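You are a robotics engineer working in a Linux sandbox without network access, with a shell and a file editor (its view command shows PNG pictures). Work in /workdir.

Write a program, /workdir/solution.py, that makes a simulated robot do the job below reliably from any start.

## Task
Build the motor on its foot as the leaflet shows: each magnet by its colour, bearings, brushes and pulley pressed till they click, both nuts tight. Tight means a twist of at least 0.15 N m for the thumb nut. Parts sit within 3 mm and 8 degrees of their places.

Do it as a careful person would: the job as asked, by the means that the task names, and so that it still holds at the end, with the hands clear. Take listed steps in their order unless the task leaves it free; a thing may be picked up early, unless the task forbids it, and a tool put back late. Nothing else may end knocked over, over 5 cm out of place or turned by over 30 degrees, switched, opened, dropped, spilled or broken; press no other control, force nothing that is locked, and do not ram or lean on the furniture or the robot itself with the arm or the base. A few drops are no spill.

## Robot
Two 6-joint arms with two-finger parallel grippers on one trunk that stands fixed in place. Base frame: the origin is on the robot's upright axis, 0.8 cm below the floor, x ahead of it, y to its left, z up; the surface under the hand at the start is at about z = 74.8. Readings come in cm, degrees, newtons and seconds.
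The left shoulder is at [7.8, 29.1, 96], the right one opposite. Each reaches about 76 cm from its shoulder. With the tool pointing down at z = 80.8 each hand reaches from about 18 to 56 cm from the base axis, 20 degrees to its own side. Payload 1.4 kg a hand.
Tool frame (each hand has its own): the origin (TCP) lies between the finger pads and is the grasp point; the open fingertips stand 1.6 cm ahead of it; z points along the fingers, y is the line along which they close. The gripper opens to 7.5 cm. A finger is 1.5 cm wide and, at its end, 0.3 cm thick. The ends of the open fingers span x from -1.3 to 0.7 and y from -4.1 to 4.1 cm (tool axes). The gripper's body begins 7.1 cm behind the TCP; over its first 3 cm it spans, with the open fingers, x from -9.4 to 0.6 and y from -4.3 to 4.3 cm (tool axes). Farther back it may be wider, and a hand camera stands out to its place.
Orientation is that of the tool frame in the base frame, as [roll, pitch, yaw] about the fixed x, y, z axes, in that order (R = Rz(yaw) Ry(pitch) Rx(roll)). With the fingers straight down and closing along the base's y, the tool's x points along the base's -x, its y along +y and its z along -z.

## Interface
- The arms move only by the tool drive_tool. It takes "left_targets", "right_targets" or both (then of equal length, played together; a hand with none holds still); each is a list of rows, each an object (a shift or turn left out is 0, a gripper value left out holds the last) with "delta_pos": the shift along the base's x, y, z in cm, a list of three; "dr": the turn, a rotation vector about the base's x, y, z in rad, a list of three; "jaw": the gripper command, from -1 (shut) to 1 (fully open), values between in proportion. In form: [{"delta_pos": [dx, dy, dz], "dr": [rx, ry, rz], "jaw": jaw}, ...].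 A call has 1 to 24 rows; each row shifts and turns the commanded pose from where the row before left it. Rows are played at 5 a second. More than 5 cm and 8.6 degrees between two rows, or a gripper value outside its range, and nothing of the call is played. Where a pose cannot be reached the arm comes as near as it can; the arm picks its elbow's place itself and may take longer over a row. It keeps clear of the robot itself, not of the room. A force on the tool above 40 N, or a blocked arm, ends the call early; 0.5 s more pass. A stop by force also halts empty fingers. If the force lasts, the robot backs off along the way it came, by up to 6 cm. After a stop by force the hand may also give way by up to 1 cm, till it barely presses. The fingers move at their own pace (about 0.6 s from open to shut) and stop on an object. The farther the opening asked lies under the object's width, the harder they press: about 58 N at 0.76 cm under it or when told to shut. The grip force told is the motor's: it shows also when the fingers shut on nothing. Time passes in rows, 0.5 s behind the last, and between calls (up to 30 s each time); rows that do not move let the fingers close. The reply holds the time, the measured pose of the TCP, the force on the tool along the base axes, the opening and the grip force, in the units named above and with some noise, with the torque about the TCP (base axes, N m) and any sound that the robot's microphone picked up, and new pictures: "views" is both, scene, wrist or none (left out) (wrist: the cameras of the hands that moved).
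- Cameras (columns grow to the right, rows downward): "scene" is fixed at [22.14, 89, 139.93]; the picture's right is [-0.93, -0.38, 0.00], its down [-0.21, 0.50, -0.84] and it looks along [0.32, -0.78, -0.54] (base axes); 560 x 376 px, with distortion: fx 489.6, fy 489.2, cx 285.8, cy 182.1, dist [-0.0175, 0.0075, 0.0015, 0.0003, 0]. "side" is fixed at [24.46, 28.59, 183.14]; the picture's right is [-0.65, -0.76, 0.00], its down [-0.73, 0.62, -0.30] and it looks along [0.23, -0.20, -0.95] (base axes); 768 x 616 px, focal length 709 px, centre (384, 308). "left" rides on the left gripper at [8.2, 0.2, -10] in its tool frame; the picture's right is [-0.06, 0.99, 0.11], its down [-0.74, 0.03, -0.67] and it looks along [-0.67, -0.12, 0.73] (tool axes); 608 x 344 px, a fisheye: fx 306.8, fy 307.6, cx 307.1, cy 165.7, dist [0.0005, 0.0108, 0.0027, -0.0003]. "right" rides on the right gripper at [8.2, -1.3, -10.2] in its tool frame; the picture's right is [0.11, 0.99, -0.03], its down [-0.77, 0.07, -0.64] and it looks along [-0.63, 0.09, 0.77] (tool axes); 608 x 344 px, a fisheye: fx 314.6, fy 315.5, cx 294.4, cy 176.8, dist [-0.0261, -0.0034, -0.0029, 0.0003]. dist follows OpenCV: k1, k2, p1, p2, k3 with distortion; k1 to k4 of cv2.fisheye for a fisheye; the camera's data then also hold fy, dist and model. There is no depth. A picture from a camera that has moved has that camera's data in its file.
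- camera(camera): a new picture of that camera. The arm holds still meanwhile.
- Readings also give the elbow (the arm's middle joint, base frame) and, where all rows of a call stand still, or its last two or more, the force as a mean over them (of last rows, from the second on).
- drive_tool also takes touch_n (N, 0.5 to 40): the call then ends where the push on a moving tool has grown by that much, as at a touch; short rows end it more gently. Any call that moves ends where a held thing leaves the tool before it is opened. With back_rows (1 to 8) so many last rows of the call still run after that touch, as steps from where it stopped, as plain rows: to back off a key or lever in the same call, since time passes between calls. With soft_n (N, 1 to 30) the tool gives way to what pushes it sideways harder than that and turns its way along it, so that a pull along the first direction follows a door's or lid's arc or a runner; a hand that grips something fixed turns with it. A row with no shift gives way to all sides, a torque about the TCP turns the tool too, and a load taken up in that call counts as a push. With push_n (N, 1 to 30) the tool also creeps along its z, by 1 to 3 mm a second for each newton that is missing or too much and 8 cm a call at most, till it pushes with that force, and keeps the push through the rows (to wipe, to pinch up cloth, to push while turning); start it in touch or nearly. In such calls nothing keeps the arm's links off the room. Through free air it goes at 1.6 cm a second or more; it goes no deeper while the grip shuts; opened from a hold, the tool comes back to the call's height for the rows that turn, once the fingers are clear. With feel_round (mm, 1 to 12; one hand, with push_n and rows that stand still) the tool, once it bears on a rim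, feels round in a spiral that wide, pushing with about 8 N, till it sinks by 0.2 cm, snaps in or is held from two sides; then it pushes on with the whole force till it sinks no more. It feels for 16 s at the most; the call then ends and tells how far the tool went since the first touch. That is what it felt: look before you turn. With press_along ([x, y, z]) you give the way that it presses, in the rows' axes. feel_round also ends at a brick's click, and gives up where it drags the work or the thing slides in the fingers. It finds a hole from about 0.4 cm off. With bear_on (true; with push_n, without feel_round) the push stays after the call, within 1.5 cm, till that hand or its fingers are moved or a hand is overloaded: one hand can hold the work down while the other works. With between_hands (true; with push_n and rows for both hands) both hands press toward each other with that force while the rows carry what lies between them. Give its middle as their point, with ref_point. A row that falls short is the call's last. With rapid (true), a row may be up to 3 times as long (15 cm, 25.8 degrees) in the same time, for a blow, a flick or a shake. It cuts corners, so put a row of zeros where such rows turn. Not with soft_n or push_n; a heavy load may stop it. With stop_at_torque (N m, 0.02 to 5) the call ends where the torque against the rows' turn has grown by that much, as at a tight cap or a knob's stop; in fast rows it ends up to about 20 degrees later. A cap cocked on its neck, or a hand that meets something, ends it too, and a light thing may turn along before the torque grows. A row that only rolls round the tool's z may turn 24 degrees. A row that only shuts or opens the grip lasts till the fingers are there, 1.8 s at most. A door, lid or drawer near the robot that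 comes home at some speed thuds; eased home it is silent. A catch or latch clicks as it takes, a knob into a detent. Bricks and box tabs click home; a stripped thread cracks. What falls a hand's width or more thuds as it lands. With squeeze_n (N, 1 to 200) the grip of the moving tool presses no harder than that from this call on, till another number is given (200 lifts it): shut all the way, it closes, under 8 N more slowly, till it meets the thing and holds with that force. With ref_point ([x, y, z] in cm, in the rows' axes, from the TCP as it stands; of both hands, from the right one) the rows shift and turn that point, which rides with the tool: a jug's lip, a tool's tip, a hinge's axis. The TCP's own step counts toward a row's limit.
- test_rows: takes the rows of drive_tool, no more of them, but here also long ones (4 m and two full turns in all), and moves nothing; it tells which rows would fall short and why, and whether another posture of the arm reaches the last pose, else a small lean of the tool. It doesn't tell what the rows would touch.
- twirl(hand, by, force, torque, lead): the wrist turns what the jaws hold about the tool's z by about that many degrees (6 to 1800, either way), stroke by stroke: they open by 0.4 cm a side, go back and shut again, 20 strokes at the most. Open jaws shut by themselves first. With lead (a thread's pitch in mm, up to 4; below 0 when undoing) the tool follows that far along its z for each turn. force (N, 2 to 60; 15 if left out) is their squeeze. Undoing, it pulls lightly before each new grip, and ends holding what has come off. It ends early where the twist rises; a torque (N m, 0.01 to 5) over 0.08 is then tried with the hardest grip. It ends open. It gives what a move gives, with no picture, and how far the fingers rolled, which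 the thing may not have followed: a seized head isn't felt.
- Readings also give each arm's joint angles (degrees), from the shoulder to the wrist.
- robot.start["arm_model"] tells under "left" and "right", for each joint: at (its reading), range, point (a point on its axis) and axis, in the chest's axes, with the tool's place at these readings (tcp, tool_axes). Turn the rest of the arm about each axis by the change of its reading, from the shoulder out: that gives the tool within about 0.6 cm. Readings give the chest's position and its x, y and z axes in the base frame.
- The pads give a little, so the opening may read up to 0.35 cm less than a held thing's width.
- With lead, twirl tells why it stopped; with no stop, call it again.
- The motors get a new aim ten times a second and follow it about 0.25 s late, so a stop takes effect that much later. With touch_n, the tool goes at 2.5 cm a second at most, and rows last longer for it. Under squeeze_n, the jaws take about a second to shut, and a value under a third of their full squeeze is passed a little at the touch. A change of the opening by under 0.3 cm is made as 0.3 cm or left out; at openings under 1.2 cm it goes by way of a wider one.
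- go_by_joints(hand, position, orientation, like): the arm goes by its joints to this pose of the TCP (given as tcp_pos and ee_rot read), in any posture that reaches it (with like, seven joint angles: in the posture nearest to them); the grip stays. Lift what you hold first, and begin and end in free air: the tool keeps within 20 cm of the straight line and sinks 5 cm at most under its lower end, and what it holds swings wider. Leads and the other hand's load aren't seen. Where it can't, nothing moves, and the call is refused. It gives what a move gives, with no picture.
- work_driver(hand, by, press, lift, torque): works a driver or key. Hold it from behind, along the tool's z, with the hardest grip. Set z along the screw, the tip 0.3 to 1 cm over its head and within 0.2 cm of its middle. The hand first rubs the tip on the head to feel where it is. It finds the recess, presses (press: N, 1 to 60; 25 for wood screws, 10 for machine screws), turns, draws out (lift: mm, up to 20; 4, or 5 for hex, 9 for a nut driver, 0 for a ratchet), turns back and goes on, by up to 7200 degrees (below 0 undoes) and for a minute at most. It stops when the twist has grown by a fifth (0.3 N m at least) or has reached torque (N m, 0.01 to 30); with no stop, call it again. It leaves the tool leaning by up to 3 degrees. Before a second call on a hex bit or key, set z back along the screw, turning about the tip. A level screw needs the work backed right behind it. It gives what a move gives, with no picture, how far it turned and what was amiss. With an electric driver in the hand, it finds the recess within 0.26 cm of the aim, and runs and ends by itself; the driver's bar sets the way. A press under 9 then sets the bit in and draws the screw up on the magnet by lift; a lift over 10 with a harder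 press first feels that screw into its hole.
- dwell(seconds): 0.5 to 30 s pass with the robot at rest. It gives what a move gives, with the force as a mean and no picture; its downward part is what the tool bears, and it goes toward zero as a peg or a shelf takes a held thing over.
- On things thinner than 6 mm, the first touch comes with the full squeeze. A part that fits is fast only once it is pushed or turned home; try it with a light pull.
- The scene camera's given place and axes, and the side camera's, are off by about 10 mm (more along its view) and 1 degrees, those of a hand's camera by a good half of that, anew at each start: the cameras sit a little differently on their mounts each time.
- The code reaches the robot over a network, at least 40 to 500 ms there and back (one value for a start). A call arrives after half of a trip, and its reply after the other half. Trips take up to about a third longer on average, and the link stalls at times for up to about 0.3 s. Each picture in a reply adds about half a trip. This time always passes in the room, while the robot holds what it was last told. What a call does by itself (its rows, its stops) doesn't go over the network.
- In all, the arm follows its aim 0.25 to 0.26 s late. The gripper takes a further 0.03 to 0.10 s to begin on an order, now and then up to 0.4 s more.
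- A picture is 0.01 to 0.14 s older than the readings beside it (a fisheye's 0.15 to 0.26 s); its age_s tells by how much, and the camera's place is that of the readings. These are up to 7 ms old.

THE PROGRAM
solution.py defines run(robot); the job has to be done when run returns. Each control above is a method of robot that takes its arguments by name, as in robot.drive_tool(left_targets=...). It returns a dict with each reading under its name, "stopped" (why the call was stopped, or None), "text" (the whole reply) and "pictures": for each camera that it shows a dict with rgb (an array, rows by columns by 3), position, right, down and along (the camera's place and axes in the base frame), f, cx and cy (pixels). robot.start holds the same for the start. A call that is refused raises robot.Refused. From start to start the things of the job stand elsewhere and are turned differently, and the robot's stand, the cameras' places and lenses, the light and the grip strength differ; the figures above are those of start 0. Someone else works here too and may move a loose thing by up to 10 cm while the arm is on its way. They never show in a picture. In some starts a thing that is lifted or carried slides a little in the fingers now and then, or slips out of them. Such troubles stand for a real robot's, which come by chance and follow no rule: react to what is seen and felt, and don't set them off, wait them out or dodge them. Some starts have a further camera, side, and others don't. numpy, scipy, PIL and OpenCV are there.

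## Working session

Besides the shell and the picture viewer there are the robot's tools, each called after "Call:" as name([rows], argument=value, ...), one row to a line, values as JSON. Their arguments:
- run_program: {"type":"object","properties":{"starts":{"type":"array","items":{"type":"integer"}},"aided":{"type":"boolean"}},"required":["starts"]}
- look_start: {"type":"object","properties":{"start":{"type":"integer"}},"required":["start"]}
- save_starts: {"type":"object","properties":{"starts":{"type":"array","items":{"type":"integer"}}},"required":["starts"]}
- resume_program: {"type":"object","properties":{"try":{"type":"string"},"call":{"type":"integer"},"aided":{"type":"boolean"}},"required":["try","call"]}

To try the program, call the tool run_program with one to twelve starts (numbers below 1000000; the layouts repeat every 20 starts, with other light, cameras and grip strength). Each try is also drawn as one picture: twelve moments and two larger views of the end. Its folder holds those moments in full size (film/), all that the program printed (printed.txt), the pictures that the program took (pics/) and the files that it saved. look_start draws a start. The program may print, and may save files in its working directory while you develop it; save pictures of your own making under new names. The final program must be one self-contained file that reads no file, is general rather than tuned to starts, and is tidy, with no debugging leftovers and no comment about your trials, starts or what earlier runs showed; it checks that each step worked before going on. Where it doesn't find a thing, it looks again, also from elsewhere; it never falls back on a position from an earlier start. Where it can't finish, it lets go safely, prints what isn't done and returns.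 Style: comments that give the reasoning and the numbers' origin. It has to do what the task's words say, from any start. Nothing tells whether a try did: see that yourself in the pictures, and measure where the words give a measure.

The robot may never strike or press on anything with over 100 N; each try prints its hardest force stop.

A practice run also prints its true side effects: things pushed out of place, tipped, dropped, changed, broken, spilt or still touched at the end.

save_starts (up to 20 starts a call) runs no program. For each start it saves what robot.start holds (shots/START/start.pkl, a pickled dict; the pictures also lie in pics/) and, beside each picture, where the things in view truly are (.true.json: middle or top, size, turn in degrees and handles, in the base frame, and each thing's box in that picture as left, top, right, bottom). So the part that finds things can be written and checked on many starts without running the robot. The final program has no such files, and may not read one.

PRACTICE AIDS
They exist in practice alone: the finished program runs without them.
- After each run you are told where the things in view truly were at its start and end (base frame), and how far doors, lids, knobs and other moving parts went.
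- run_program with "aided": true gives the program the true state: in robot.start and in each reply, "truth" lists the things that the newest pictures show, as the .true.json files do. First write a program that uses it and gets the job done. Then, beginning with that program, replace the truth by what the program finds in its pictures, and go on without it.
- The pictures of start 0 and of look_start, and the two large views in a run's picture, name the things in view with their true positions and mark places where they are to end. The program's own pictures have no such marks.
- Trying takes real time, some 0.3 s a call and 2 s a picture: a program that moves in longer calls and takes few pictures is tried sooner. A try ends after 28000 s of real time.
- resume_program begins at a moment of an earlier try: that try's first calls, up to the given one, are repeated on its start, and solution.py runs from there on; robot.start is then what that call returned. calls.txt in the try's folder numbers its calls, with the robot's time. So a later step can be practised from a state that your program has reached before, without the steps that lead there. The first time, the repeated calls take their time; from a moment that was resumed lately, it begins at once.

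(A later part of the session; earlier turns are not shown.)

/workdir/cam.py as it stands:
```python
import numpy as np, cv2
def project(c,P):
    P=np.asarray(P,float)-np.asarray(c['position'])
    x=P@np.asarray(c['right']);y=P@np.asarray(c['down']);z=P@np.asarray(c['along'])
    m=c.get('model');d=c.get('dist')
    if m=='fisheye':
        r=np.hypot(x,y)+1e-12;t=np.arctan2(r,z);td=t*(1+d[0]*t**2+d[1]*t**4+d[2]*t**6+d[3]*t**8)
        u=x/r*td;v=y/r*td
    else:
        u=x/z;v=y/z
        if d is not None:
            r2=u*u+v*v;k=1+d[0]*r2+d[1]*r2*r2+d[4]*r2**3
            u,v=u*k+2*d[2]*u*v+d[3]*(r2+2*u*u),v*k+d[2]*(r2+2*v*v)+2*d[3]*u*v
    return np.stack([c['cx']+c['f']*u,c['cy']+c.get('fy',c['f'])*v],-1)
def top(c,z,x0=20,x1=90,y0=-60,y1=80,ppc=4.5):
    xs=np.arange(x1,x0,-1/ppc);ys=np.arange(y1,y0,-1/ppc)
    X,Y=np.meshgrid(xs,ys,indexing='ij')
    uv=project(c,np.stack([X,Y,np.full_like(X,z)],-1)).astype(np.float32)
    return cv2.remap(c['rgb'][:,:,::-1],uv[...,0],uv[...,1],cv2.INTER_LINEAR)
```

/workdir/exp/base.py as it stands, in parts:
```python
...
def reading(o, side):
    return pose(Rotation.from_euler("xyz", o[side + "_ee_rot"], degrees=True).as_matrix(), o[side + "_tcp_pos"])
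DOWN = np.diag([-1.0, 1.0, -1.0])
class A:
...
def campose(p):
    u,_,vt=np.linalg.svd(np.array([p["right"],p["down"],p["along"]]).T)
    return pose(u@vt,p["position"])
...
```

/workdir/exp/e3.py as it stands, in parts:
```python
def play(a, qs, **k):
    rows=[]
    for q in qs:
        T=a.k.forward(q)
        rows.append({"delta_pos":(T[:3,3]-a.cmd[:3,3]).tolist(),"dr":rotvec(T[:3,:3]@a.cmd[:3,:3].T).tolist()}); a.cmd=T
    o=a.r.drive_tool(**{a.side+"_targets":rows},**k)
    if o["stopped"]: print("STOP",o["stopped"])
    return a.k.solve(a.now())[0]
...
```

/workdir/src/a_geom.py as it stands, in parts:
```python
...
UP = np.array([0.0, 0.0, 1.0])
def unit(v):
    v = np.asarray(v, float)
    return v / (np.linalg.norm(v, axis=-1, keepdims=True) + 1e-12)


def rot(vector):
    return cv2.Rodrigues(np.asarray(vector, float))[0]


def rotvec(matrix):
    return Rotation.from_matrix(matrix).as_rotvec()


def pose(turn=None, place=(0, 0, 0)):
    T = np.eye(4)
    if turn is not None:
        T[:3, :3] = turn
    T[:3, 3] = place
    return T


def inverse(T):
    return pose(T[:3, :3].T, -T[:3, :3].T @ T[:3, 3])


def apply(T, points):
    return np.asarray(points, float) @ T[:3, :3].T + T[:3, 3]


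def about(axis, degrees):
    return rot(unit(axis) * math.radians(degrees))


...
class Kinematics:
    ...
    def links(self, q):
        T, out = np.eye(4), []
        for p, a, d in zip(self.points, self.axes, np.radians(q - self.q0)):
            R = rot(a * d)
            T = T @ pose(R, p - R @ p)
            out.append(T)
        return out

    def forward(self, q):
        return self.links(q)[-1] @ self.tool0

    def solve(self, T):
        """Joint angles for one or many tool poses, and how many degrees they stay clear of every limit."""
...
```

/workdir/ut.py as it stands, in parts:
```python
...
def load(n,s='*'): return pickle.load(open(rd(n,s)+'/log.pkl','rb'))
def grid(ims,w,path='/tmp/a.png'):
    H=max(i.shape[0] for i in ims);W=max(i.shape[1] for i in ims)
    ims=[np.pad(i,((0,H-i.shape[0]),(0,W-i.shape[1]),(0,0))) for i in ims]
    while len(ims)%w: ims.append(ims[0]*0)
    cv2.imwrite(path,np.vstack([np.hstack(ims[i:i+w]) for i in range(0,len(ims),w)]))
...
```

```bash
cd /workdir; cat runs/005*/res.txt; python3 -c "
from ut import *
for n in (0,5): L=load(5,n); print(sum(o.get('wall',0) for _,_,o in L))"
```

```text
d1.6-.6/16 mean [-0.02  0.46 -0.14  0.31  0.11  0.01] sd [0.14 0.73 0.27 0.24 0.36 0.32] lag [0.11 0.38 0.1  0.17 0.29 0.29] pos sd [0.151 0.13  0.484]
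d2.5-1/22 mean [-0.09  0.36  0.4   0.01  0.06  0.02] sd [0.1  0.33 0.15 0.13 0.29 0.2 ] lag [ 0.03  0.29 -0.03  0.08  0.27  0.19] pos sd [0.09  0.098 0.222]
d1.3c/16 mean [-0.27  0.24  0.28  0.05  0.06 -0.17] sd [0.18 0.81 0.21 0.31 0.44 0.37] lag [0.15 0.62 0.02 0.25 0.44 0.34] pos sd [0.136 0.158 0.568]
d1.5-.7/h2 mean [-0.3   0.37  0.27  0.12 -0.04 -0.2 ] sd [0.05 0.22 0.28 0.17 0.2  0.11] lag [-0.02  0.12 -0.13  0.02  0.18  0.02] pos sd [0.089 0.072 0.137]
d2-1/10 mean [-0.23  0.6   0.24  0.21 -0.19 -0.29] sd [0.13 0.57 0.42 0.31 0.36 0.28] lag [0.1  0.53 0.16 0.26 0.31 0.25] pos sd [0.13  0.129 0.433]
d1.1-.5h2 mean [-0.31  0.2   0.    0.34  0.08 -0.3 ] sd [0.09 0.5  0.33 0.21 0.28 0.1 ] lag [-0.03  0.42 -0.13  0.1   0.27  0.09] pos sd [0.073 0.103 0.317]
gbj 311.1 [ 0.1   2.45 -0.64 -0.29 -0.97  0.19]
311.1 [ 0.06  1.    0.05  0.01 -0.2   0.05]
gbj 317.6 [-0.19 -1.88  1.56 -2.23 -0.2  -1.02]
317.6 [ 0.06  0.3  -0.04  0.21 -0.21 -0.14]
gbj 324.2 [-0.2  -1.31  1.13 -1.85 -0.24 -1.12]
324.2 [-0.01  0.05  0.14  0.1  -0.1  -0.01]
d1.6-.6/16 mean [-0.    0.35  0.2  -0.06  0.17 -0.08] sd [0.14 1.03 0.45 0.19 0.33 0.26] lag [0.09 0.58 0.33 0.08 0.24 0.23] pos sd [0.18  0.129 0.62 ]
d2.5-1/22 mean [-0.18  0.19  0.46 -0.17  0.08 -0.16] sd [0.1  0.58 0.08 0.11 0.19 0.15] lag [-0.01  0.56 -0.02  0.01  0.18  0.14] pos sd [0.063 0.083 0.369]
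d1.3c/16 mean [-0.28  0.08  0.54 -0.3   0.05 -0.27] sd [0.12 0.9  0.24 0.22 0.32 0.34] lag [0.03 0.69 0.02 0.15 0.32 0.29] pos sd [0.126 0.111 0.588]
d1.5-.7/h2 mean [-0.28  0.18  0.49 -0.15  0.04 -0.22] sd [0.05 0.35 0.29 0.15 0.12 0.08] lag [0.   0.27 0.02 0.04 0.11 0.04] pos sd [0.106 0.061 0.278]
d2-1/10 mean [-0.23  0.61  0.28  0.03 -0.11 -0.21] sd [0.1  0.82 0.35 0.25 0.26 0.28] lag [0.06 0.78 0.08 0.09 0.21 0.25] pos sd [0.094 0.143 0.493]
d1.1-.5h2 mean [-0.25  0.17  0.37 -0.17  0.08 -0.22] sd [0.08 0.51 0.34 0.23 0.23 0.13] lag [ 0.    0.45 -0.2   0.12  0.22  0.06] pos sd [0.075 0.074 0.322]
gbj 291.5 [ 0.04  2.72 -0.89 -0.29 -1.12  0.32]
291.5 [-0.05  0.72  0.33 -0.22 -0.18  0.05]
gbj 297.6 [-0.23 -1.31  0.92 -1.75 -0.12 -1.05]
297.6 [ 0.03 -0.19  0.61 -0.12 -0.09  0.03]
gbj 303.7 [-0.09 -1.36  1.16 -4.24  0.06 -0.98]
303.7 [ 0.06 -0.4   0.22 -4.54  0.1  -0.03]
130.40417504310608
125.27092432975769
```

```bash
cd /workdir; sed -n '1,8p' exp/e3.py >> exp/base.py; cat > exp/e4.py <<'E'
def jgo(a,q,still=0,**k):
    qa=a.k.solve(a.cmd)[0]
    n=int(max(np.abs((q-qa)*[1.3,1.3,1.3,1,1,1]).sum()/7.5,1))+1
    qs=[qa+(q-qa)*t for t in np.linspace(0,1,n+1)[1:]]+[q]*still
    while len(qs)>24: play(a,qs[:24]); qs=qs[24:]
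    return play(a,qs,**k)
def main(r):
    L = A(r, "left"); R = A(r, "right")
    rng=np.random.default_rng(0)
    for a,b,sg in ((L,R,1),(R,L,-1)):
        jgo(b,b.k.solve(pose(DOWN,[28,-42*sg,99]))[0])
        C = inverse(reading(r.start,a.side)) @ campose(r.start["pictures"][a.side])
        qs=[]
        while len(qs)<(36 if sg>0 else 20):
            T=pose(rot(np.r_[rng.normal(0,.4,2),0])@about(UP,rng.uniform(-120,120))@DOWN,[rng.uniform(30,60),sg*rng.uniform(-5,40),rng.uniform(91,102)])
            q,m=a.k.solve(T); c=T@C
            hit=c[:3,3]+c[:3,2]*(74-c[2,3])/c[2,2]
            if m>5 and c[2,2]<-.5 and 35<hit[0]<85 and abs(hit[1]-5)<25: qs.append(q)
        q=a.k.solve(a.cmd)[0]
        while qs:
            q=qs.pop(int(np.argmin([np.abs(x-q).sum() for x in qs])))
            jgo(a,q,still=2,views="wrist")
    q0=R.k.solve(pose(about(UP,10)@DOWN,[42,-8,90]))[0]
    jgo(R,q0,still=2,views="wrist")
    for j in (3,4,0):
        for d in (1.5,2.2,3,.5,-.2,-1,-2):
            q=q0.copy(); q[j]+=d; play(R,[q,q],views="wrist")
    q=play(R,[q0,q0])
    band=np.array([.55,1.1,.95,.95,.58,.75])
    for i in range(90):
        p=band*rng.uniform(.8,2.6,6)*rng.choice([-1,1],6)
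        if i>=30: p[:3]=0
        q1=play(R,[q+p]*(1 if i<60 else 2)+[q]); r.log[-1][2]["pulse"]=(p,q1-q); q=q1
E
cat src/a_geom.py exp/base.py exp/e4.py > solution.py
```

```text
(no output)
```

Call:
run_program(starts=[17,3], aided=true)

```text
start 17: the program ran to its end; ended at 341 s after 177 calls; force stops 0; side effects: none; picture: runs/006_start17/film.png
truly, at the start (base frame, cm): motor foot middle [53.1, 5.4, 78.0], turned 95.0 degrees; copper armature middle [37.5, 5.4, 78.7], turned 121.0 degrees; brass spacer middle [35.8, -22.9, 73.6], turned 169.0 degrees; steel motor can middle [31.6, 20.0, 76.3], turned 155.0 degrees; end shield middle [67.4, 45.3, 73.9], turned -1.0 degrees; cooling fan middle [52.7, 33.9, 74.2], turned -161.0 degrees; ball bearing middle [42.3, -4.3, 73.6], turned -38.0 degrees; red magnet middle [65.0, 22.2, 74.0], turned 176.0 degrees; blue magnet middle [55.5, 23.8, 74.0], turned -67.0 degrees; ball bearing middle [37.2, 14.1, 73.6], turned -118.0 degrees; yellow carbon brush middle [68.3, -10.0, 73.6], turned -18.0 degrees; yellow carbon brush middle [59.7, -19.1, 75.5], turned 101.0 degrees; thumb nut middle [45.8, -12.6, 73.9], turned 10.0 degrees; thumb nut middle [52.1, -19.2, 73.9], turned 77.0 degrees; black pulley middle [44.7, 27.1, 73.9], turned -70.0 degrees
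truly, at the end (base frame, cm): motor foot middle [53.1, 5.4, 78.0], turned 95.0 degrees; copper armature middle [37.5, 5.4, 78.7], turned 121.0 degrees; brass spacer middle [35.8, -22.9, 73.6], turned 169.0 degrees; steel motor can middle [31.6, 20.0, 76.3], turned 155.0 degrees; end shield middle [67.4, 45.3, 73.9], turned -1.0 degrees; cooling fan middle [52.7, 33.9, 74.2], turned -161.0 degrees; ball bearing middle [42.3, -4.3, 73.6], turned -38.0 degrees; red magnet middle [65.0, 22.2, 74.0], turned 176.0 degrees; blue magnet middle [55.5, 23.8, 74.0], turned -67.0 degrees; ball bearing middle [37.2, 14.1, 73.6], turned -118.0 degrees; yellow carbon brush middle [68.3, -10.0, 73.6], turned -18.0 degrees; yellow carbon brush middle [59.7, -19.1, 75.5], turned 101.0 degrees; thumb nut middle [45.8, -12.6, 73.9], turned 10.0 degrees; thumb nut middle [52.1, -19.2, 73.9], turned 77.0 degrees; black pulley middle [44.7, 27.1, 73.9], turned -70.0 degrees; parts block middle [58.7, -14.2, 74.4], turned -79.0 degrees

start 3: the program ran to its end; ended at 383 s after 179 calls; force stops 0; side effects: none; picture: runs/006_start3/film.png
truly, at the start (base frame, cm): motor foot middle [55.5, 13.9, 78.1], turned 25.0 degrees; copper armature middle [33.5, 7.1, 78.8], turned -161.0 degrees; brass spacer middle [29.7, -10.0, 73.7], turned -18.0 degrees; steel motor can middle [54.4, 27.1, 76.4], turned 11.0 degrees; end shield middle [59.4, 39.5, 74.0], turned 115.0 degrees; cooling fan middle [28.9, 21.4, 74.3], turned 28.0 degrees; ball bearing middle [48.3, 1.3, 73.7], turned -177.0 degrees; red magnet middle [39.5, 54.6, 74.1], turned -147.0 degrees; blue magnet middle [47.9, 35.1, 74.1], turned 89.0 degrees; ball bearing middle [39.1, 1.2, 73.7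], turned 139.0 degrees; yellow carbon brush middle [43.6, 5.7, 73.7], turned 41.0 degrees; yellow carbon brush middle [70.6, -3.0, 75.6], turned 109.0 degrees; thumb nut middle [41.9, 29.1, 74.0], turned 87.0 degrees; thumb nut middle [57.6, -5.5, 74.0], turned -80.0 degrees; black pulley middle [40.5, 35.3, 74.0], turned -28.0 degrees
truly, at the end (base frame, cm): motor foot middle [55.5, 13.9, 78.1], turned 25.0 degrees; copper armature middle [33.5, 7.1, 78.8], turned -161.0 degrees; brass spacer middle [29.7, -10.0, 73.7], turned -18.0 degrees; steel motor can middle [54.4, 27.1, 76.4], turned 11.0 degrees; end shield middle [59.4, 39.5, 74.0], turned 115.0 degrees; cooling fan middle [28.9, 21.4, 74.3], turned 28.0 degrees; ball bearing middle [48.3, 1.3, 73.7], turned -177.0 degrees; red magnet middle [39.5, 54.6, 74.1], turned -147.0 degrees; blue magnet middle [47.9, 35.1, 74.1], turned 89.0 degrees; ball bearing middle [39.1, 1.2, 73.7], turned 139.0 degrees; yellow carbon brush middle [43.6, 5.7, 73.7], turned 41.0 degrees; yellow carbon brush middle [70.6, -3.0, 75.6], turned 109.0 degrees; thumb nut middle [41.9, 29.1, 74.0], turned 87.0 degrees; thumb nut middle [57.6, -5.5, 74.0], turned -80.0 degrees; black pulley middle [40.5, 35.3, 74.0], turned -28.0 degrees; parts block middle [69.0, 1.8, 74.5], turned -71.0 degrees
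```

```bash
cd /workdir; python3 -c "
from ut import *
from cam import top
L=load(6,17)
ps=[p for _,_,o in L[1:] for p in o['pictures'].values()]
print(len(ps))
ims=[]
for i in (3,12,20,45):
    im=top(ps[i],73.2,25,70,-15,25,12)
    g=np.log(im.astype(np.float32)+8)
    h=cv2.GaussianBlur(g,(0,0),1.2)-cv2.GaussianBlur(g,(0,0),8)
    ims.append(np.vstack([im,np.clip(128+h*1500,0,255).astype(np.uint8)]))
grid(ims,4)
for s in (17,3):
  L=load(6,s);P=np.array([o['pulse'] for _,_,o in L if 'pulse' in o])
  band=np.array([.55,1.1,.95,.95,.58,.75])
  for j,sl in ((0,slice(0,30)),(1,slice(0,30)),(2,slice(0,30)),(3,slice(30,60)),(4,slice(30,60)),(5,slice(30,60)),(3,slice(60,90)),(4,slice(60,90))):
    p=P[sl,0,j];d=P[sl,1,j];m=np.abs(d)>.08
    A=np.c_[p,-np.sign(p),np.ones(len(p))][m];c=np.linalg.lstsq(A,d[m],rcond=None)[0]
    print(s,j,sl.start,'n',m.sum(),'gain %.2f band %.2f off %.2f rms %.3f'%(c[0],c[1]/c[0],c[2]/c[0],(A@c-d[m]).std()),'max stuck',np.abs(p[~m]).max().round(2) if (~m).any() else 0)
"
```

```text
78
17 0 0 n 9 gain -0.05 band 1.05 off 3.10 rms 0.031 max stuck 1.29
17 1 0 n 13 gain 0.12 band 1.11 off 0.55 rms 0.089 max stuck 2.77
17 2 0 n 24 gain 0.42 band 1.33 off -0.03 rms 0.242 max stuck 1.52
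17 3 30 n 24 gain 0.36 band 0.84 off 0.28 rms 0.134 max stuck 1.9
17 4 30 n 8 gain 0.12 band 0.28 off 0.08 rms 0.036 max stuck 1.5
17 5 30 n 13 gain 0.21 band 0.84 off -0.08 rms 0.040 max stuck 1.86
17 3 60 n 23 gain 0.59 band 0.84 off 0.27 rms 0.210 max stuck 1.43
17 4 60 n 13 gain 0.19 band 0.31 off 0.21 rms 0.035 max stuck 1.04
3 0 0 n 14 gain -0.03 band 3.08 off 4.29 rms 0.077 max stuck 1.15
3 1 0 n 15 gain 0.14 band 1.50 off -0.10 rms 0.089 max stuck 2.68
3 2 0 n 22 gain 0.32 band 0.37 off 0.05 rms 0.268 max stuck 1.72
3 3 30 n 22 gain 0.31 band 0.53 off 0.06 rms 0.127 max stuck 1.25
3 4 30 n 12 gain 0.11 band 0.20 off 0.01 rms 0.058 max stuck 1.49
3 5 30 n 13 gain 0.21 band 0.43 off 0.09 rms 0.076 max stuck 1.34
3 3 60 n 25 gain 0.42 band 0.42 off -0.06 rms 0.173 max stuck 1.18
3 4 60 n 21 gain 0.36 band 0.53 off 0.05 rms 0.075 max stuck 0.9
```

View /tmp/a.png

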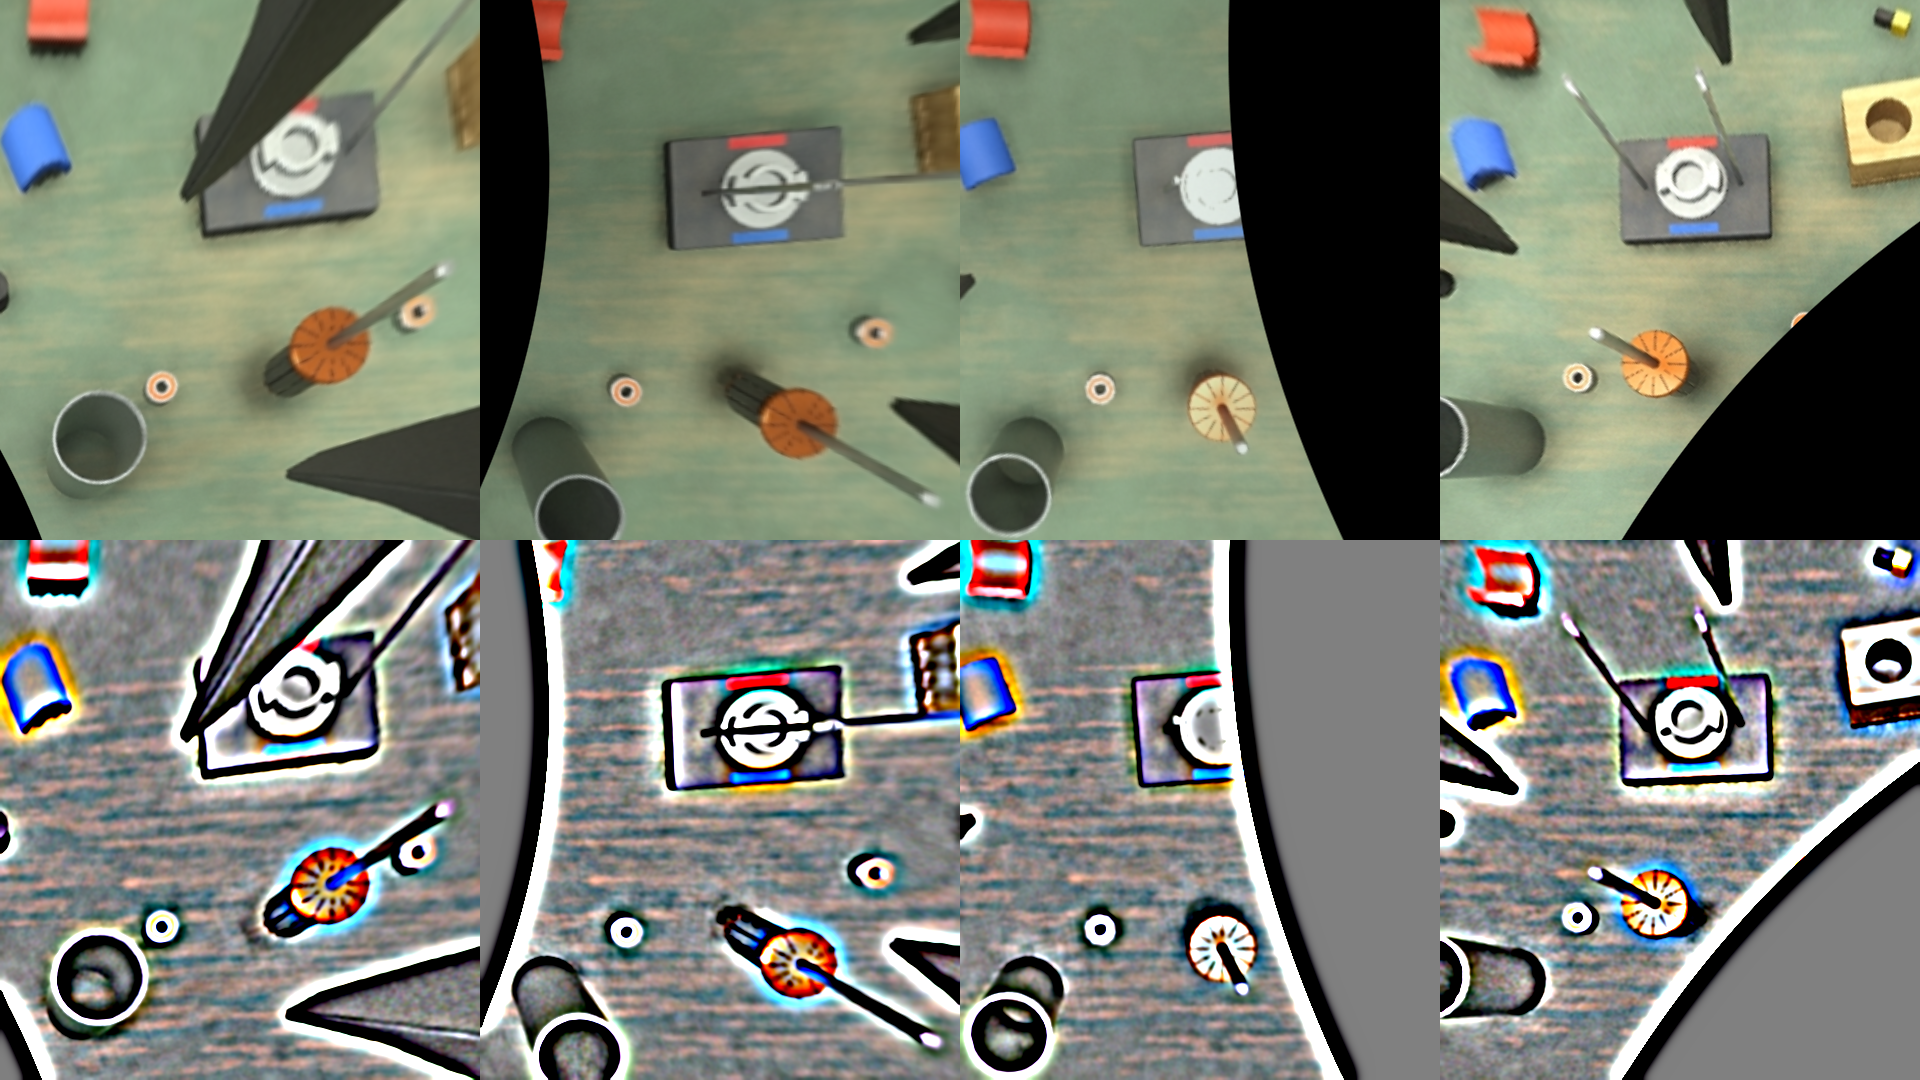

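```bash
cd /workdir; cat > src/b_view.py <<'E'


# ---------------------------------------------------------------- pictures

def sample(image, uv):
    """Bilinear samples of an image at any array of pixel positions."""
    flat = np.ascontiguousarray(uv, np.float32).reshape(-1, 2)
    count = len(flat)
    flat = np.pad(flat, ((0, -count % 512 if count else 512), (0, 0))).reshape(-1, 512, 2)
    out = cv2.remap(image, flat, None, cv2.INTER_LINEAR, borderMode=cv2.BORDER_REPLICATE)
    return out.reshape(-1, *image.shape[2:])[:count].reshape(uv.shape[:-1] + image.shape[2:])


def blur(image, sigma):
    return cv2.GaussianBlur(image, (0, 0), sigma)


def disc(radius):
    return cv2.getStructuringElement(cv2.MORPH_ELLIPSE, (2 * radius + 1, 2 * radius + 1))


def stated_pose(picture):
    u, _, vt = np.linalg.svd(np.array([picture["right"], picture["down"], picture["along"]]).T)
    return pose(u @ vt, picture["position"])


class Lens:
    """The fisheye of a hand camera (OpenCV's model), in the camera's own axes."""

    def __init__(self, picture):
        self.focal = np.array([picture["f"], picture.get("fy", picture["f"])])
        self.centre = np.array([picture["cx"], picture["cy"]])
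        self.k = np.array(picture["dist"], float)
        self.shape = picture["rgb"].shape[:2]

    def bend(self, t):
        t2 = t * t
        return 1 + t2 * (self.k[0] + t2 * (self.k[1] + t2 * (self.k[2] + t2 * self.k[3])))

    def project(self, points):
        r = np.hypot(points[..., 0], points[..., 1]) + 1e-9
        t = np.arctan2(r, points[..., 2])
        return self.centre + self.focal * points[..., :2] * (t * self.bend(np.minimum(t, 1.3)) / r)[..., None]

    def rays(self, uv):
        xy = (uv - self.centre) / self.focal
        r = t = np.hypot(xy[..., 0], xy[..., 1]) + 1e-9
        for _ in range(6):
            t = r / self.bend(np.minimum(t, 1.3))
        return np.concatenate([xy * (np.sin(t) / r)[..., None], np.cos(t)[..., None]], -1)
E
cat > exp/ba1.py <<'E'
import sys;sys.path.insert(0,'/workdir')
from ut import *
exec(open('/workdir/src/a_geom.py').read()+open('/workdir/src/b_view.py').read())
import time
from scipy.optimize import least_squares
s=int(sys.argv[1]); L=load(6,s); st=L[0][2]; Z=st['truth'][0]['foot_top_z'][0]
def reading(o, side): return pose(Rotation.from_euler("xyz", o[side + "_ee_rot"], degrees=True).as_matrix(), o[side + "_tcp_pos"])
K={a:Kinematics(st,a) for a in('left','right')}; LE={a:Lens(st['pictures'][a]) for a in K}
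V=[]
for _,_,o in L[1:]:
    for a,p in o['pictures'].items():
        V.append(dict(a=a,rgb=p['rgb'],C0=stated_pose(p),T=reading(o,a),o=o))
M={a:np.mean([inverse(v['T'])@v['C0'] for v in V if v['a']==a],0) for a in K}
dark={}
for a in K:
    g=np.array([v['rgb'].astype(np.float32) for v in V if v['a']==a]); m=np.percentile(g[...,1]-.5*(g[...,0]+g[...,2]),80,axis=0)<6
    dark[a]=cv2.dilate(cv2.morphologyEx(m.astype(np.uint8),cv2.MORPH_CLOSE,disc(4)),disc(4))>0
PPC=8;X0,Y0=20,-50
G=np.stack(np.meshgrid(X0+np.arange(65*PPC)/PPC,Y0+np.arange(115*PPC)/PPC,indexing='xy'),-1);G=np.concatenate([G,np.full(G.shape[:2]+(1,),Z)],-1)
for v in V:
    v['q']=K[v['a']].solve(v['C0']@inverse(M[v['a']]))[0]; v['C']=v['C0']
    g=np.log(blur(v['rgb'].astype(np.float32),1.)+8)
    e=np.sqrt((cv2.Sobel(g,-1,1,0)**2+cv2.Sobel(g,-1,0,1)**2).sum(-1))/8
    green=g[...,1]-.4*g[...,0]-.6*g[...,2]; ok=~dark[v['a']]; med=np.median(green[ok&(green>.08)])
    ok&=(np.abs(green-med)<.09)&(e<.05)
    v['ok']=cv2.erode(cv2.morphologyEx(ok.astype(np.uint8),cv2.MORPH_CLOSE,disc(1)),disc(2),borderValue=0).astype(np.float32); v['ch']=g[...,0]-g[...,1]*.7-g[...,2]*.3
def rect(v):
    P=apply(inverse(v['C']),G);uv=LE[v['a']].project(P);d=np.linalg.norm(P,axis=-1);h=v['C'][2,3]-Z
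    w=((sample(v['ok'],uv)>.99)&(d*d/h<90)).astype(np.float32);c=sample(v['ch'],uv)
    v['w']=w;v['t']=(blur(c*w,1)/(blur(w,1)+1e-5)-blur(c*w,6)/(blur(w,6)+1e-5))*w
def ray(v,xy): return unit(apply(inverse(v['C']),np.c_[xy/PPC+[X0,Y0],np.full(len(xy),Z)]))
def sift():
    S=cv2.SIFT_create(contrastThreshold=.02,edgeThreshold=30);out=[]
    for v in V:
        rect(v);im=np.clip(128+v['t']*2000,0,255).astype(np.uint8)
        k=S.detect(im,cv2.erode(v['w'].astype(np.uint8),disc(4)));k=list({x.pt:x for x in k}.values())
        for x in k:x.angle=0
        k,v['d']=S.compute(im,k);v['k']=np.array([x.pt for x in k])
    for i,u in enumerate(V):
        for j,v in enumerate(V[:i]):
            if len(u['k'])<10 or len(v['k'])<10 or (i>56 and j>56):continue
            m=[a for a,b in cv2.BFMatcher().knnMatch(u['d'],v['d'],2) if a.distance<.8*b.distance]
            if len(m)<8: continue
            a=u['k'][[x.queryIdx for x in m]];b=v['k'][[x.trainIdx for x in m]]
            H,inl=cv2.estimateAffine2D(a,b,ransacReprojThreshold=5)
            if H is None or inl.sum()<10 or np.abs(H[:,:2]-np.eye(2)).max()>.5 or np.median(np.linalg.norm(a-b,axis=1)[inl[:,0]>0])>12*PPC: continue
            n=np.flatnonzero(inl);n=n[np.linspace(0,len(n)-1,10).astype(int)]
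            out.append((i,j,ray(u,a[n]),ray(v,b[n]),np.tile(np.eye(2)/.15,(10,1,1))))
    return out
def flow():
    out=[];B=24
    for v in V:
        rect(v);v['gx']=cv2.Sobel(v['t'],-1,1,0)/8;v['gy']=cv2.Sobel(v['t'],-1,0,1)/8;v['we']=cv2.erode(v['w'],disc(2))
    h,w=G.shape[0]//B,G.shape[1]//B
    box=lambda x:cv2.resize(x[:h*B,:w*B],(w,h),interpolation=cv2.INTER_AREA)
    for i,u in enumerate(V):
        for j,v in enumerate(V[:i]):
            if i>56 and j>56: continue
            m=u['we']*v['we'];n=box(m)
            if (n>.6).sum()<10:continue
            gx=(u['gx']+v['gx'])*.5*m;gy=(u['gy']+v['gy'])*.5*m;d=(u['t']-v['t'])*m;k=n>.6
            xy=box(m*(u['gx']*v['gy']+u['gy']*v['gx']))[k]/2
            H=np.stack([box(m*u['gx']*v['gx'])[k],xy,xy,box(m*u['gy']*v['gy'])[k]],-1).reshape(-1,2,2).astype(float);b=np.stack([box(gx*d)[k],box(gy*d)[k]],-1)
            ev,U=np.linalg.eigh(H);var=box(d*d)[k];cc=box(m*u['t']*v['t'])[k]
            good=(ev[:,0]>0)&(cc>var)
            if good.sum()<5: continue
            f=np.linalg.solve(H[good],b[good][...,None])[...,0];c=(np.argwhere(k)[good][:,::-1]+.5)*B
            W=(np.sqrt(ev[good]/var[good,None]*B*B/25)*PPC)[...,None]*U[good].transpose(0,2,1)
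            out.append((i,j,ray(u,c-f/2),ray(v,c+f/2),W))
    return out
def levers(v):
    k=K[v['a']];Ls=k.links(v['q']);P=np.array([apply(T,p) for T,p in zip(Ls,k.points)]);A=np.array([T[:3,:3]@a for T,a in zip(Ls,k.axes)])
    ms=[(1,1.4,(P[1]+P[2])/2),(2,1.,(P[2]+P[3])/2),(3,.45,P[4]*.8+P[3]*.2),(4,.4,P[5]),(5,.55,apply(Ls[5]@k.tool0,[-3.5,0,-8]))]
    return np.array([sum(m*np.cross(c-P[j],[0,0,-.0981])@A[j] for l,m,c in ms if l>=j) for j in range(6)]),P,A
def basis(v):
    tau,P,A=levers(v);C=v['C0'];c=C[:3,3];v['tau']=tau
    return np.array([np.r_[a,np.cross(a,c-p)] for p,a in zip(P,A)]).T
def hit(C,r):
    d=r@C[:3,:3].T;t=(Z-C[2,3])/d[:,2];e=d*t[:,None]
    Pm=np.zeros((len(r),2,3));Pm[:,0,0]=Pm[:,1,1]=1;Pm[:,:,2]=-d[:,:2]/d[:,2:]
    return C[:2,3]+e[:,:2],np.concatenate([np.cross(e[:,None],Pm),Pm],-1)
def ba(ms,its):
    n=len(V);h0=[v['C'][2,3]-Z for v in V]
    for it in range(its):
        H=np.zeros((6*n,6*n));g=np.zeros(6*n);rs=[]
        for i,j,a,b,W in ms:
            x,Ja=hit(V[i]['C'],a);y,Jb=hit(V[j]['C'],b);hh=V[i]['C'][2,3]+V[j]['C'][2,3]-2*Z;W=W*(h0[i]+h0[j])/hh
            r=(W@(x-y)[...,None])[...,0];J=W@np.concatenate([Ja,-Jb],-1);J[:,:,5]-=r/hh;J[:,:,11]-=r/hh
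            e=np.linalg.norm(r,axis=1);rs+=list(e);w=1/np.sqrt(1+(e/max(2,40*.5**it if its>3 else 0))**2)
            J=(J*w[:,None,None]).reshape(-1,12);r=(r*w[:,None]).ravel();ix=np.r_[6*i:6*i+6,6*j:6*j+6]
            H[np.ix_(ix,ix)]+=J.T@J;g[ix]+=J.T@r
        for i,v in enumerate(V):
            w=1/np.array([.1]*3+[2]*3)**2;e=np.r_[rotvec(v['C'][:3,:3]@v['C0'][:3,:3].T),v['C'][:3,3]-v['C0'][:3,3]]
            H[range(6*i,6*i+6),range(6*i,6*i+6)]+=w;g[6*i:6*i+6]+=w*e
        d=-np.linalg.solve(H,g).reshape(-1,6)
        for i,(v,x) in enumerate(zip(V,d)): v['C']=pose(rot(x[:3])@v['C'][:3,:3],v['C'][:3,3]+x[3:]);v['sd']=np.sqrt(np.diag(np.linalg.inv(H[6*i:6*i+6,6*i:6*i+6])))
    print(len(ms),len(rs),'med res',np.median(rs),np.median(np.abs(d),0),flush=True)
t=time.time()
ba(sift(),10);ba(sift(),8)
for k in range(3): ba(flow(),2)
print(time.time()-t)
for v in V: v['J']=basis(v)
mos=sum(v['t'] for v in V)/(sum(v['w'] for v in V)+1e-3);cv2.imwrite('/tmp/a.png',np.clip(128+mos.T[::-1,::-1]*2000,0,255))
pickle.dump([{k:v[k] for k in('a','rgb','C0','C','q','J','tau','T','sd','o')} for v in V],open(f'/tmp/ba{s}.pkl','wb'))
E
export OMP_NUM_THREADS=1; python3 exp/ba1.py 3; python3 exp/ba1.py 17
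```

```text
2659 26590 med res 0.7354038720367204 [0.    0.    0.    0.001 0.    0.   ]
2661 26610 med res 0.7501806571750094 [0. 0. 0. 0. 0. 0.]
2626 136234 med res 1.0376282162171393 [0.    0.    0.    0.006 0.004 0.004]
2625 136346 med res 1.0355844330310346 [0.    0.    0.    0.003 0.001 0.   ]
2625 136446 med res 1.0349690781714247 [0.    0.    0.    0.006 0.002 0.   ]
159.7262601852417
2674 26740 med res 0.7089359467853222 [0.    0.    0.    0.001 0.    0.   ]
2673 26730 med res 0.7074701391693947 [0. 0. 0. 0. 0. 0.]
2662 141291 med res 1.0327100424831392 [0.    0.    0.001 0.015 0.009 0.003]
2662 141160 med res 1.0283260605983557 [0.    0.    0.001 0.007 0.003 0.001]
2662 141036 med res 1.0272644370748147 [0.    0.    0.001 0.01  0.004 0.001]
141.19030022621155[ WARN:0@161.678] global loadsave.cpp:1063 imwrite_ Unsupported depth image for selected encoder is fallbacked to CV_8U.
[ WARN:0@142.763] global loadsave.cpp:1063 imwrite_ Unsupported depth image for selected encoder is fallbacked to CV_8U.
```

View /tmp/a.png

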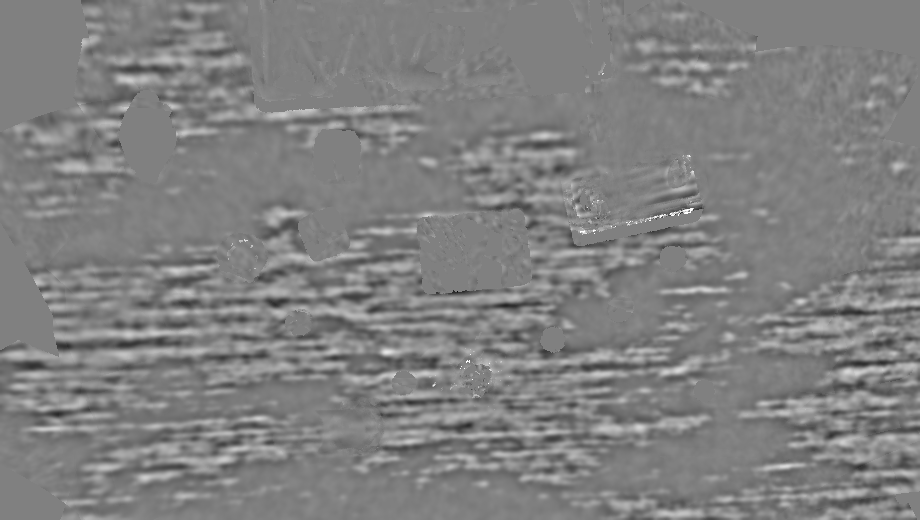

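```bash
cd /workdir; cat > exp/ba2.py <<'E'
import sys;sys.path.insert(0,'/workdir')
from ut import *
exec(open('/workdir/src/a_geom.py').read()+open('/workdir/src/b_view.py').read())
from scipy.optimize import least_squares
for s in (3,17):
  V=pickle.load(open(f'/tmp/ba{s}.pkl','rb'));st=load(6,s)[0][2];Z=st['truth'][0]['foot_top_z'][0]
  K={a:Kinematics(st,a) for a in('left','right')}
  for i,v in enumerate(V): v['M']=inverse(K[v['a']].forward(v['q']))@v['C0'];v['dir']=np.sign(v['q']-V[i-1]['q'])
  U=V[1:36]+V[37:57]
  tw=lambda x:pose(rot(np.radians(x[:3])),x[3:6])
  def res(x,use,U=U,prior=True):
    out=[];G=tw(np.r_[0,0,x[0],x[1:4]])
    for v in U:
        p=x[5:].reshape(2,-1,6)[int(v['a']=='right')]*use[:,None]
        dq=p[0]+p[2]*v['tau']+p[3]*np.tanh(v['tau']/.08)+p[4]*v['dir']+p[6]*(v['q']-[20,45,80,60,90,0])/50
        B=pose(None,K[v['a']].base)
        C=G@B@tw(p[5])@inverse(B)@K[v['a']].forward(v['q']+dq)@tw(p[1])@v['M'];c=(v['C'][:3,3]-[45,0,Z])*(1+x[4]/100)+[45,0,Z]
        out.append(np.r_[np.degrees(rotvec(v['C'][:3,:3]@C[:3,:3].T))*.3,c-C[:3,3]])
    return np.r_[np.ravel(out),x*.02] if prior else np.array(out)
  for use in ([1,1,0,0,0,0,0],[1,1,1,0,0,0,0],[1,1,1,1,0,0,0],[1,1,1,1,1,1,1]):
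    use=np.array(use);r=least_squares(res,np.zeros(5+84),args=(use,),max_nfev=5);e=res(r.x,use,prior=False)
    print(s,use,'rms deg',(e[:,:3].std(0)/.3).round(2),'cm',e[:,3:].std(0).round(3),'glob',r.x[:5].round(2))
    if use.sum() in(3,7):
      for k,n in enumerate('off mount sag play dir base gain'.split()):
        if use[k]: print('   ',n,r.x[5:].reshape(2,-1,6)[:,k].round(2).tolist())
    if use.sum()==3: e2=res(r.x,use,V[56:],False);print('   steps sd',(e2.std(0)/[.3,.3,.3,1,1,1]).round(3))
  print('tau sd',np.std([v['tau'] for v in U],0))
E
python3 exp/ba2.py
```

```text
3 [1 1 0 0 0 0 0] rms deg [0.3  0.2  0.24] cm [0.07  0.102 0.094] glob [ 1.01  0.19 -1.42  0.01  0.12]
3 [1 1 1 0 0 0 0] rms deg [0.28 0.16 0.23] cm [0.062 0.099 0.09 ] glob [ 1.03  0.19 -1.42  0.05  0.1 ]
    off [[-0.67, 0.32, 0.3, 0.73, -0.4, -2.29], [0.53, -0.12, -0.36, -0.6, -0.02, 0.68]]
    mount [[-0.46, -0.15, 2.28, -0.17, 0.07, -0.98], [0.37, -0.09, 0.64, 0.14, 0.51, 0.66]]
    sag [[0.0, -0.01, -0.09, 0.61, 0.34, -1.49], [-0.0, 0.03, 0.01, 0.7, 0.87, 2.87]]
   steps sd [0.141 0.133 0.173 0.069 0.091 0.031]
3 [1 1 1 1 0 0 0] rms deg [0.28 0.16 0.23] cm [0.063 0.099 0.089] glob [ 1.04  0.19 -1.42  0.05  0.11]
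3 [1 1 1 1 1 1 1] rms deg [0.07 0.08 0.08] cm [0.028 0.03  0.028] glob [ 0.74  0.23 -0.88 -0.13 -0.15]
    off [[-0.53, 0.83, 0.23, 0.88, -0.78, -2.26], [0.3, 0.16, -0.06, -0.31, -0.13, 0.59]]
    mount [[-0.38, -0.16, 2.26, -0.18, 0.07, -1.01], [0.37, -0.13, 0.55, 0.15, 0.5, 0.56]]
    sag [[0.0, -0.05, -0.06, 0.47, -0.19, -0.01], [-0.0, -0.0, -0.06, 0.31, -0.48, 0.01]]
    play [[-0.0, 0.83, 0.23, 0.09, 0.1, 0.01], [-0.0, 0.16, -0.06, 0.07, 0.2, 0.25]]
    dir [[-0.17, -0.08, -0.04, -0.1, -0.11, -0.15], [-0.16, -0.03, -0.04, -0.06, -0.16, -0.1]]
    base [[0.04, -1.31, 0.53, 0.1, -0.57, -0.07], [0.02, -0.22, 0.3, 0.12, -0.31, -0.05]]
    gain [[0.07, 0.44, -0.09, -0.01, -0.41, -0.03], [-0.06, 0.08, -0.09, -0.22, -0.11, 0.02]]
tau sd [0.    1.844 0.266 0.264 0.22  0.016]
17 [1 1 0 0 0 0 0] rms deg [0.32 0.26 0.27] cm [0.076 0.103 0.107] glob [-1.25  0.11 -0.22 -0.07 -0.82]
17 [1 1 1 0 0 0 0] rms deg [0.3  0.2  0.26] cm [0.071 0.1   0.1  ] glob [-1.17  0.13 -0.25 -0.06 -0.93]
    off [[-1.6, 0.16, 0.31, 2.36, 1.57, 0.18], [1.94, -0.62, -0.82, -2.09, -0.53, -1.25]]
    mount [[0.35, -0.15, -0.2, -0.45, 0.19, 1.06], [-0.23, 0.24, -1.26, 0.44, 0.08, -0.15]]
    sag [[-0.0, -0.01, -0.03, 0.65, -0.01, -0.04], [0.0, 0.06, 0.09, 0.65, 0.61, 3.02]]
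   steps sd [0.17  0.14  0.203 0.082 0.106 0.032]
17 [1 1 1 1 0 0 0] rms deg [0.3  0.19 0.26] cm [0.07  0.099 0.099] glob [-1.17  0.13 -0.25 -0.05 -0.93]
17 [1 1 1 1 1 1 1] rms deg [0.09 0.1  0.1 ] cm [0.039 0.029 0.037] glob [-0.08  0.19 -0.24 -0.2  -1.03]
    off [[-0.3, 0.74, 0.09, 2.75, 1.33, 0.19], [0.36, -0.45, 0.01, -1.93, -0.83, -1.27]]
    mount [[0.4, -0.1, -0.2, -0.41, 0.2, 1.04], [-0.24, 0.18, -1.27, 0.44, 0.05, -0.24]]
    sag [[0.0, -0.02, -0.03, 0.57, 0.8, 0.04], [-0.0, 0.15, -0.12, 0.48, -1.12, 0.01]]
    play [[0.0, 0.74, 0.09, 0.12, 0.08, 0.14], [-0.0, -0.45, 0.01, 0.12, 0.27, 0.2]]
    dir [[-0.18, -0.11, -0.06, -0.11, -0.13, -0.16], [-0.17, -0.1, -0.08, -0.08, -0.13, -0.24]]
    base [[-0.22, -1.45, 0.3, 0.78, -0.21, -0.19], [-0.07, -0.61, 0.36, -0.59, -0.03, -0.01]]
    gain [[0.04, 0.48, 0.17, 0.15, 0.05, -0.02], [-0.01, -0.47, 0.05, -0.02, -0.52, 0.07]]
tau sd [0.    1.803 0.378 0.296 0.23  0.016]
```

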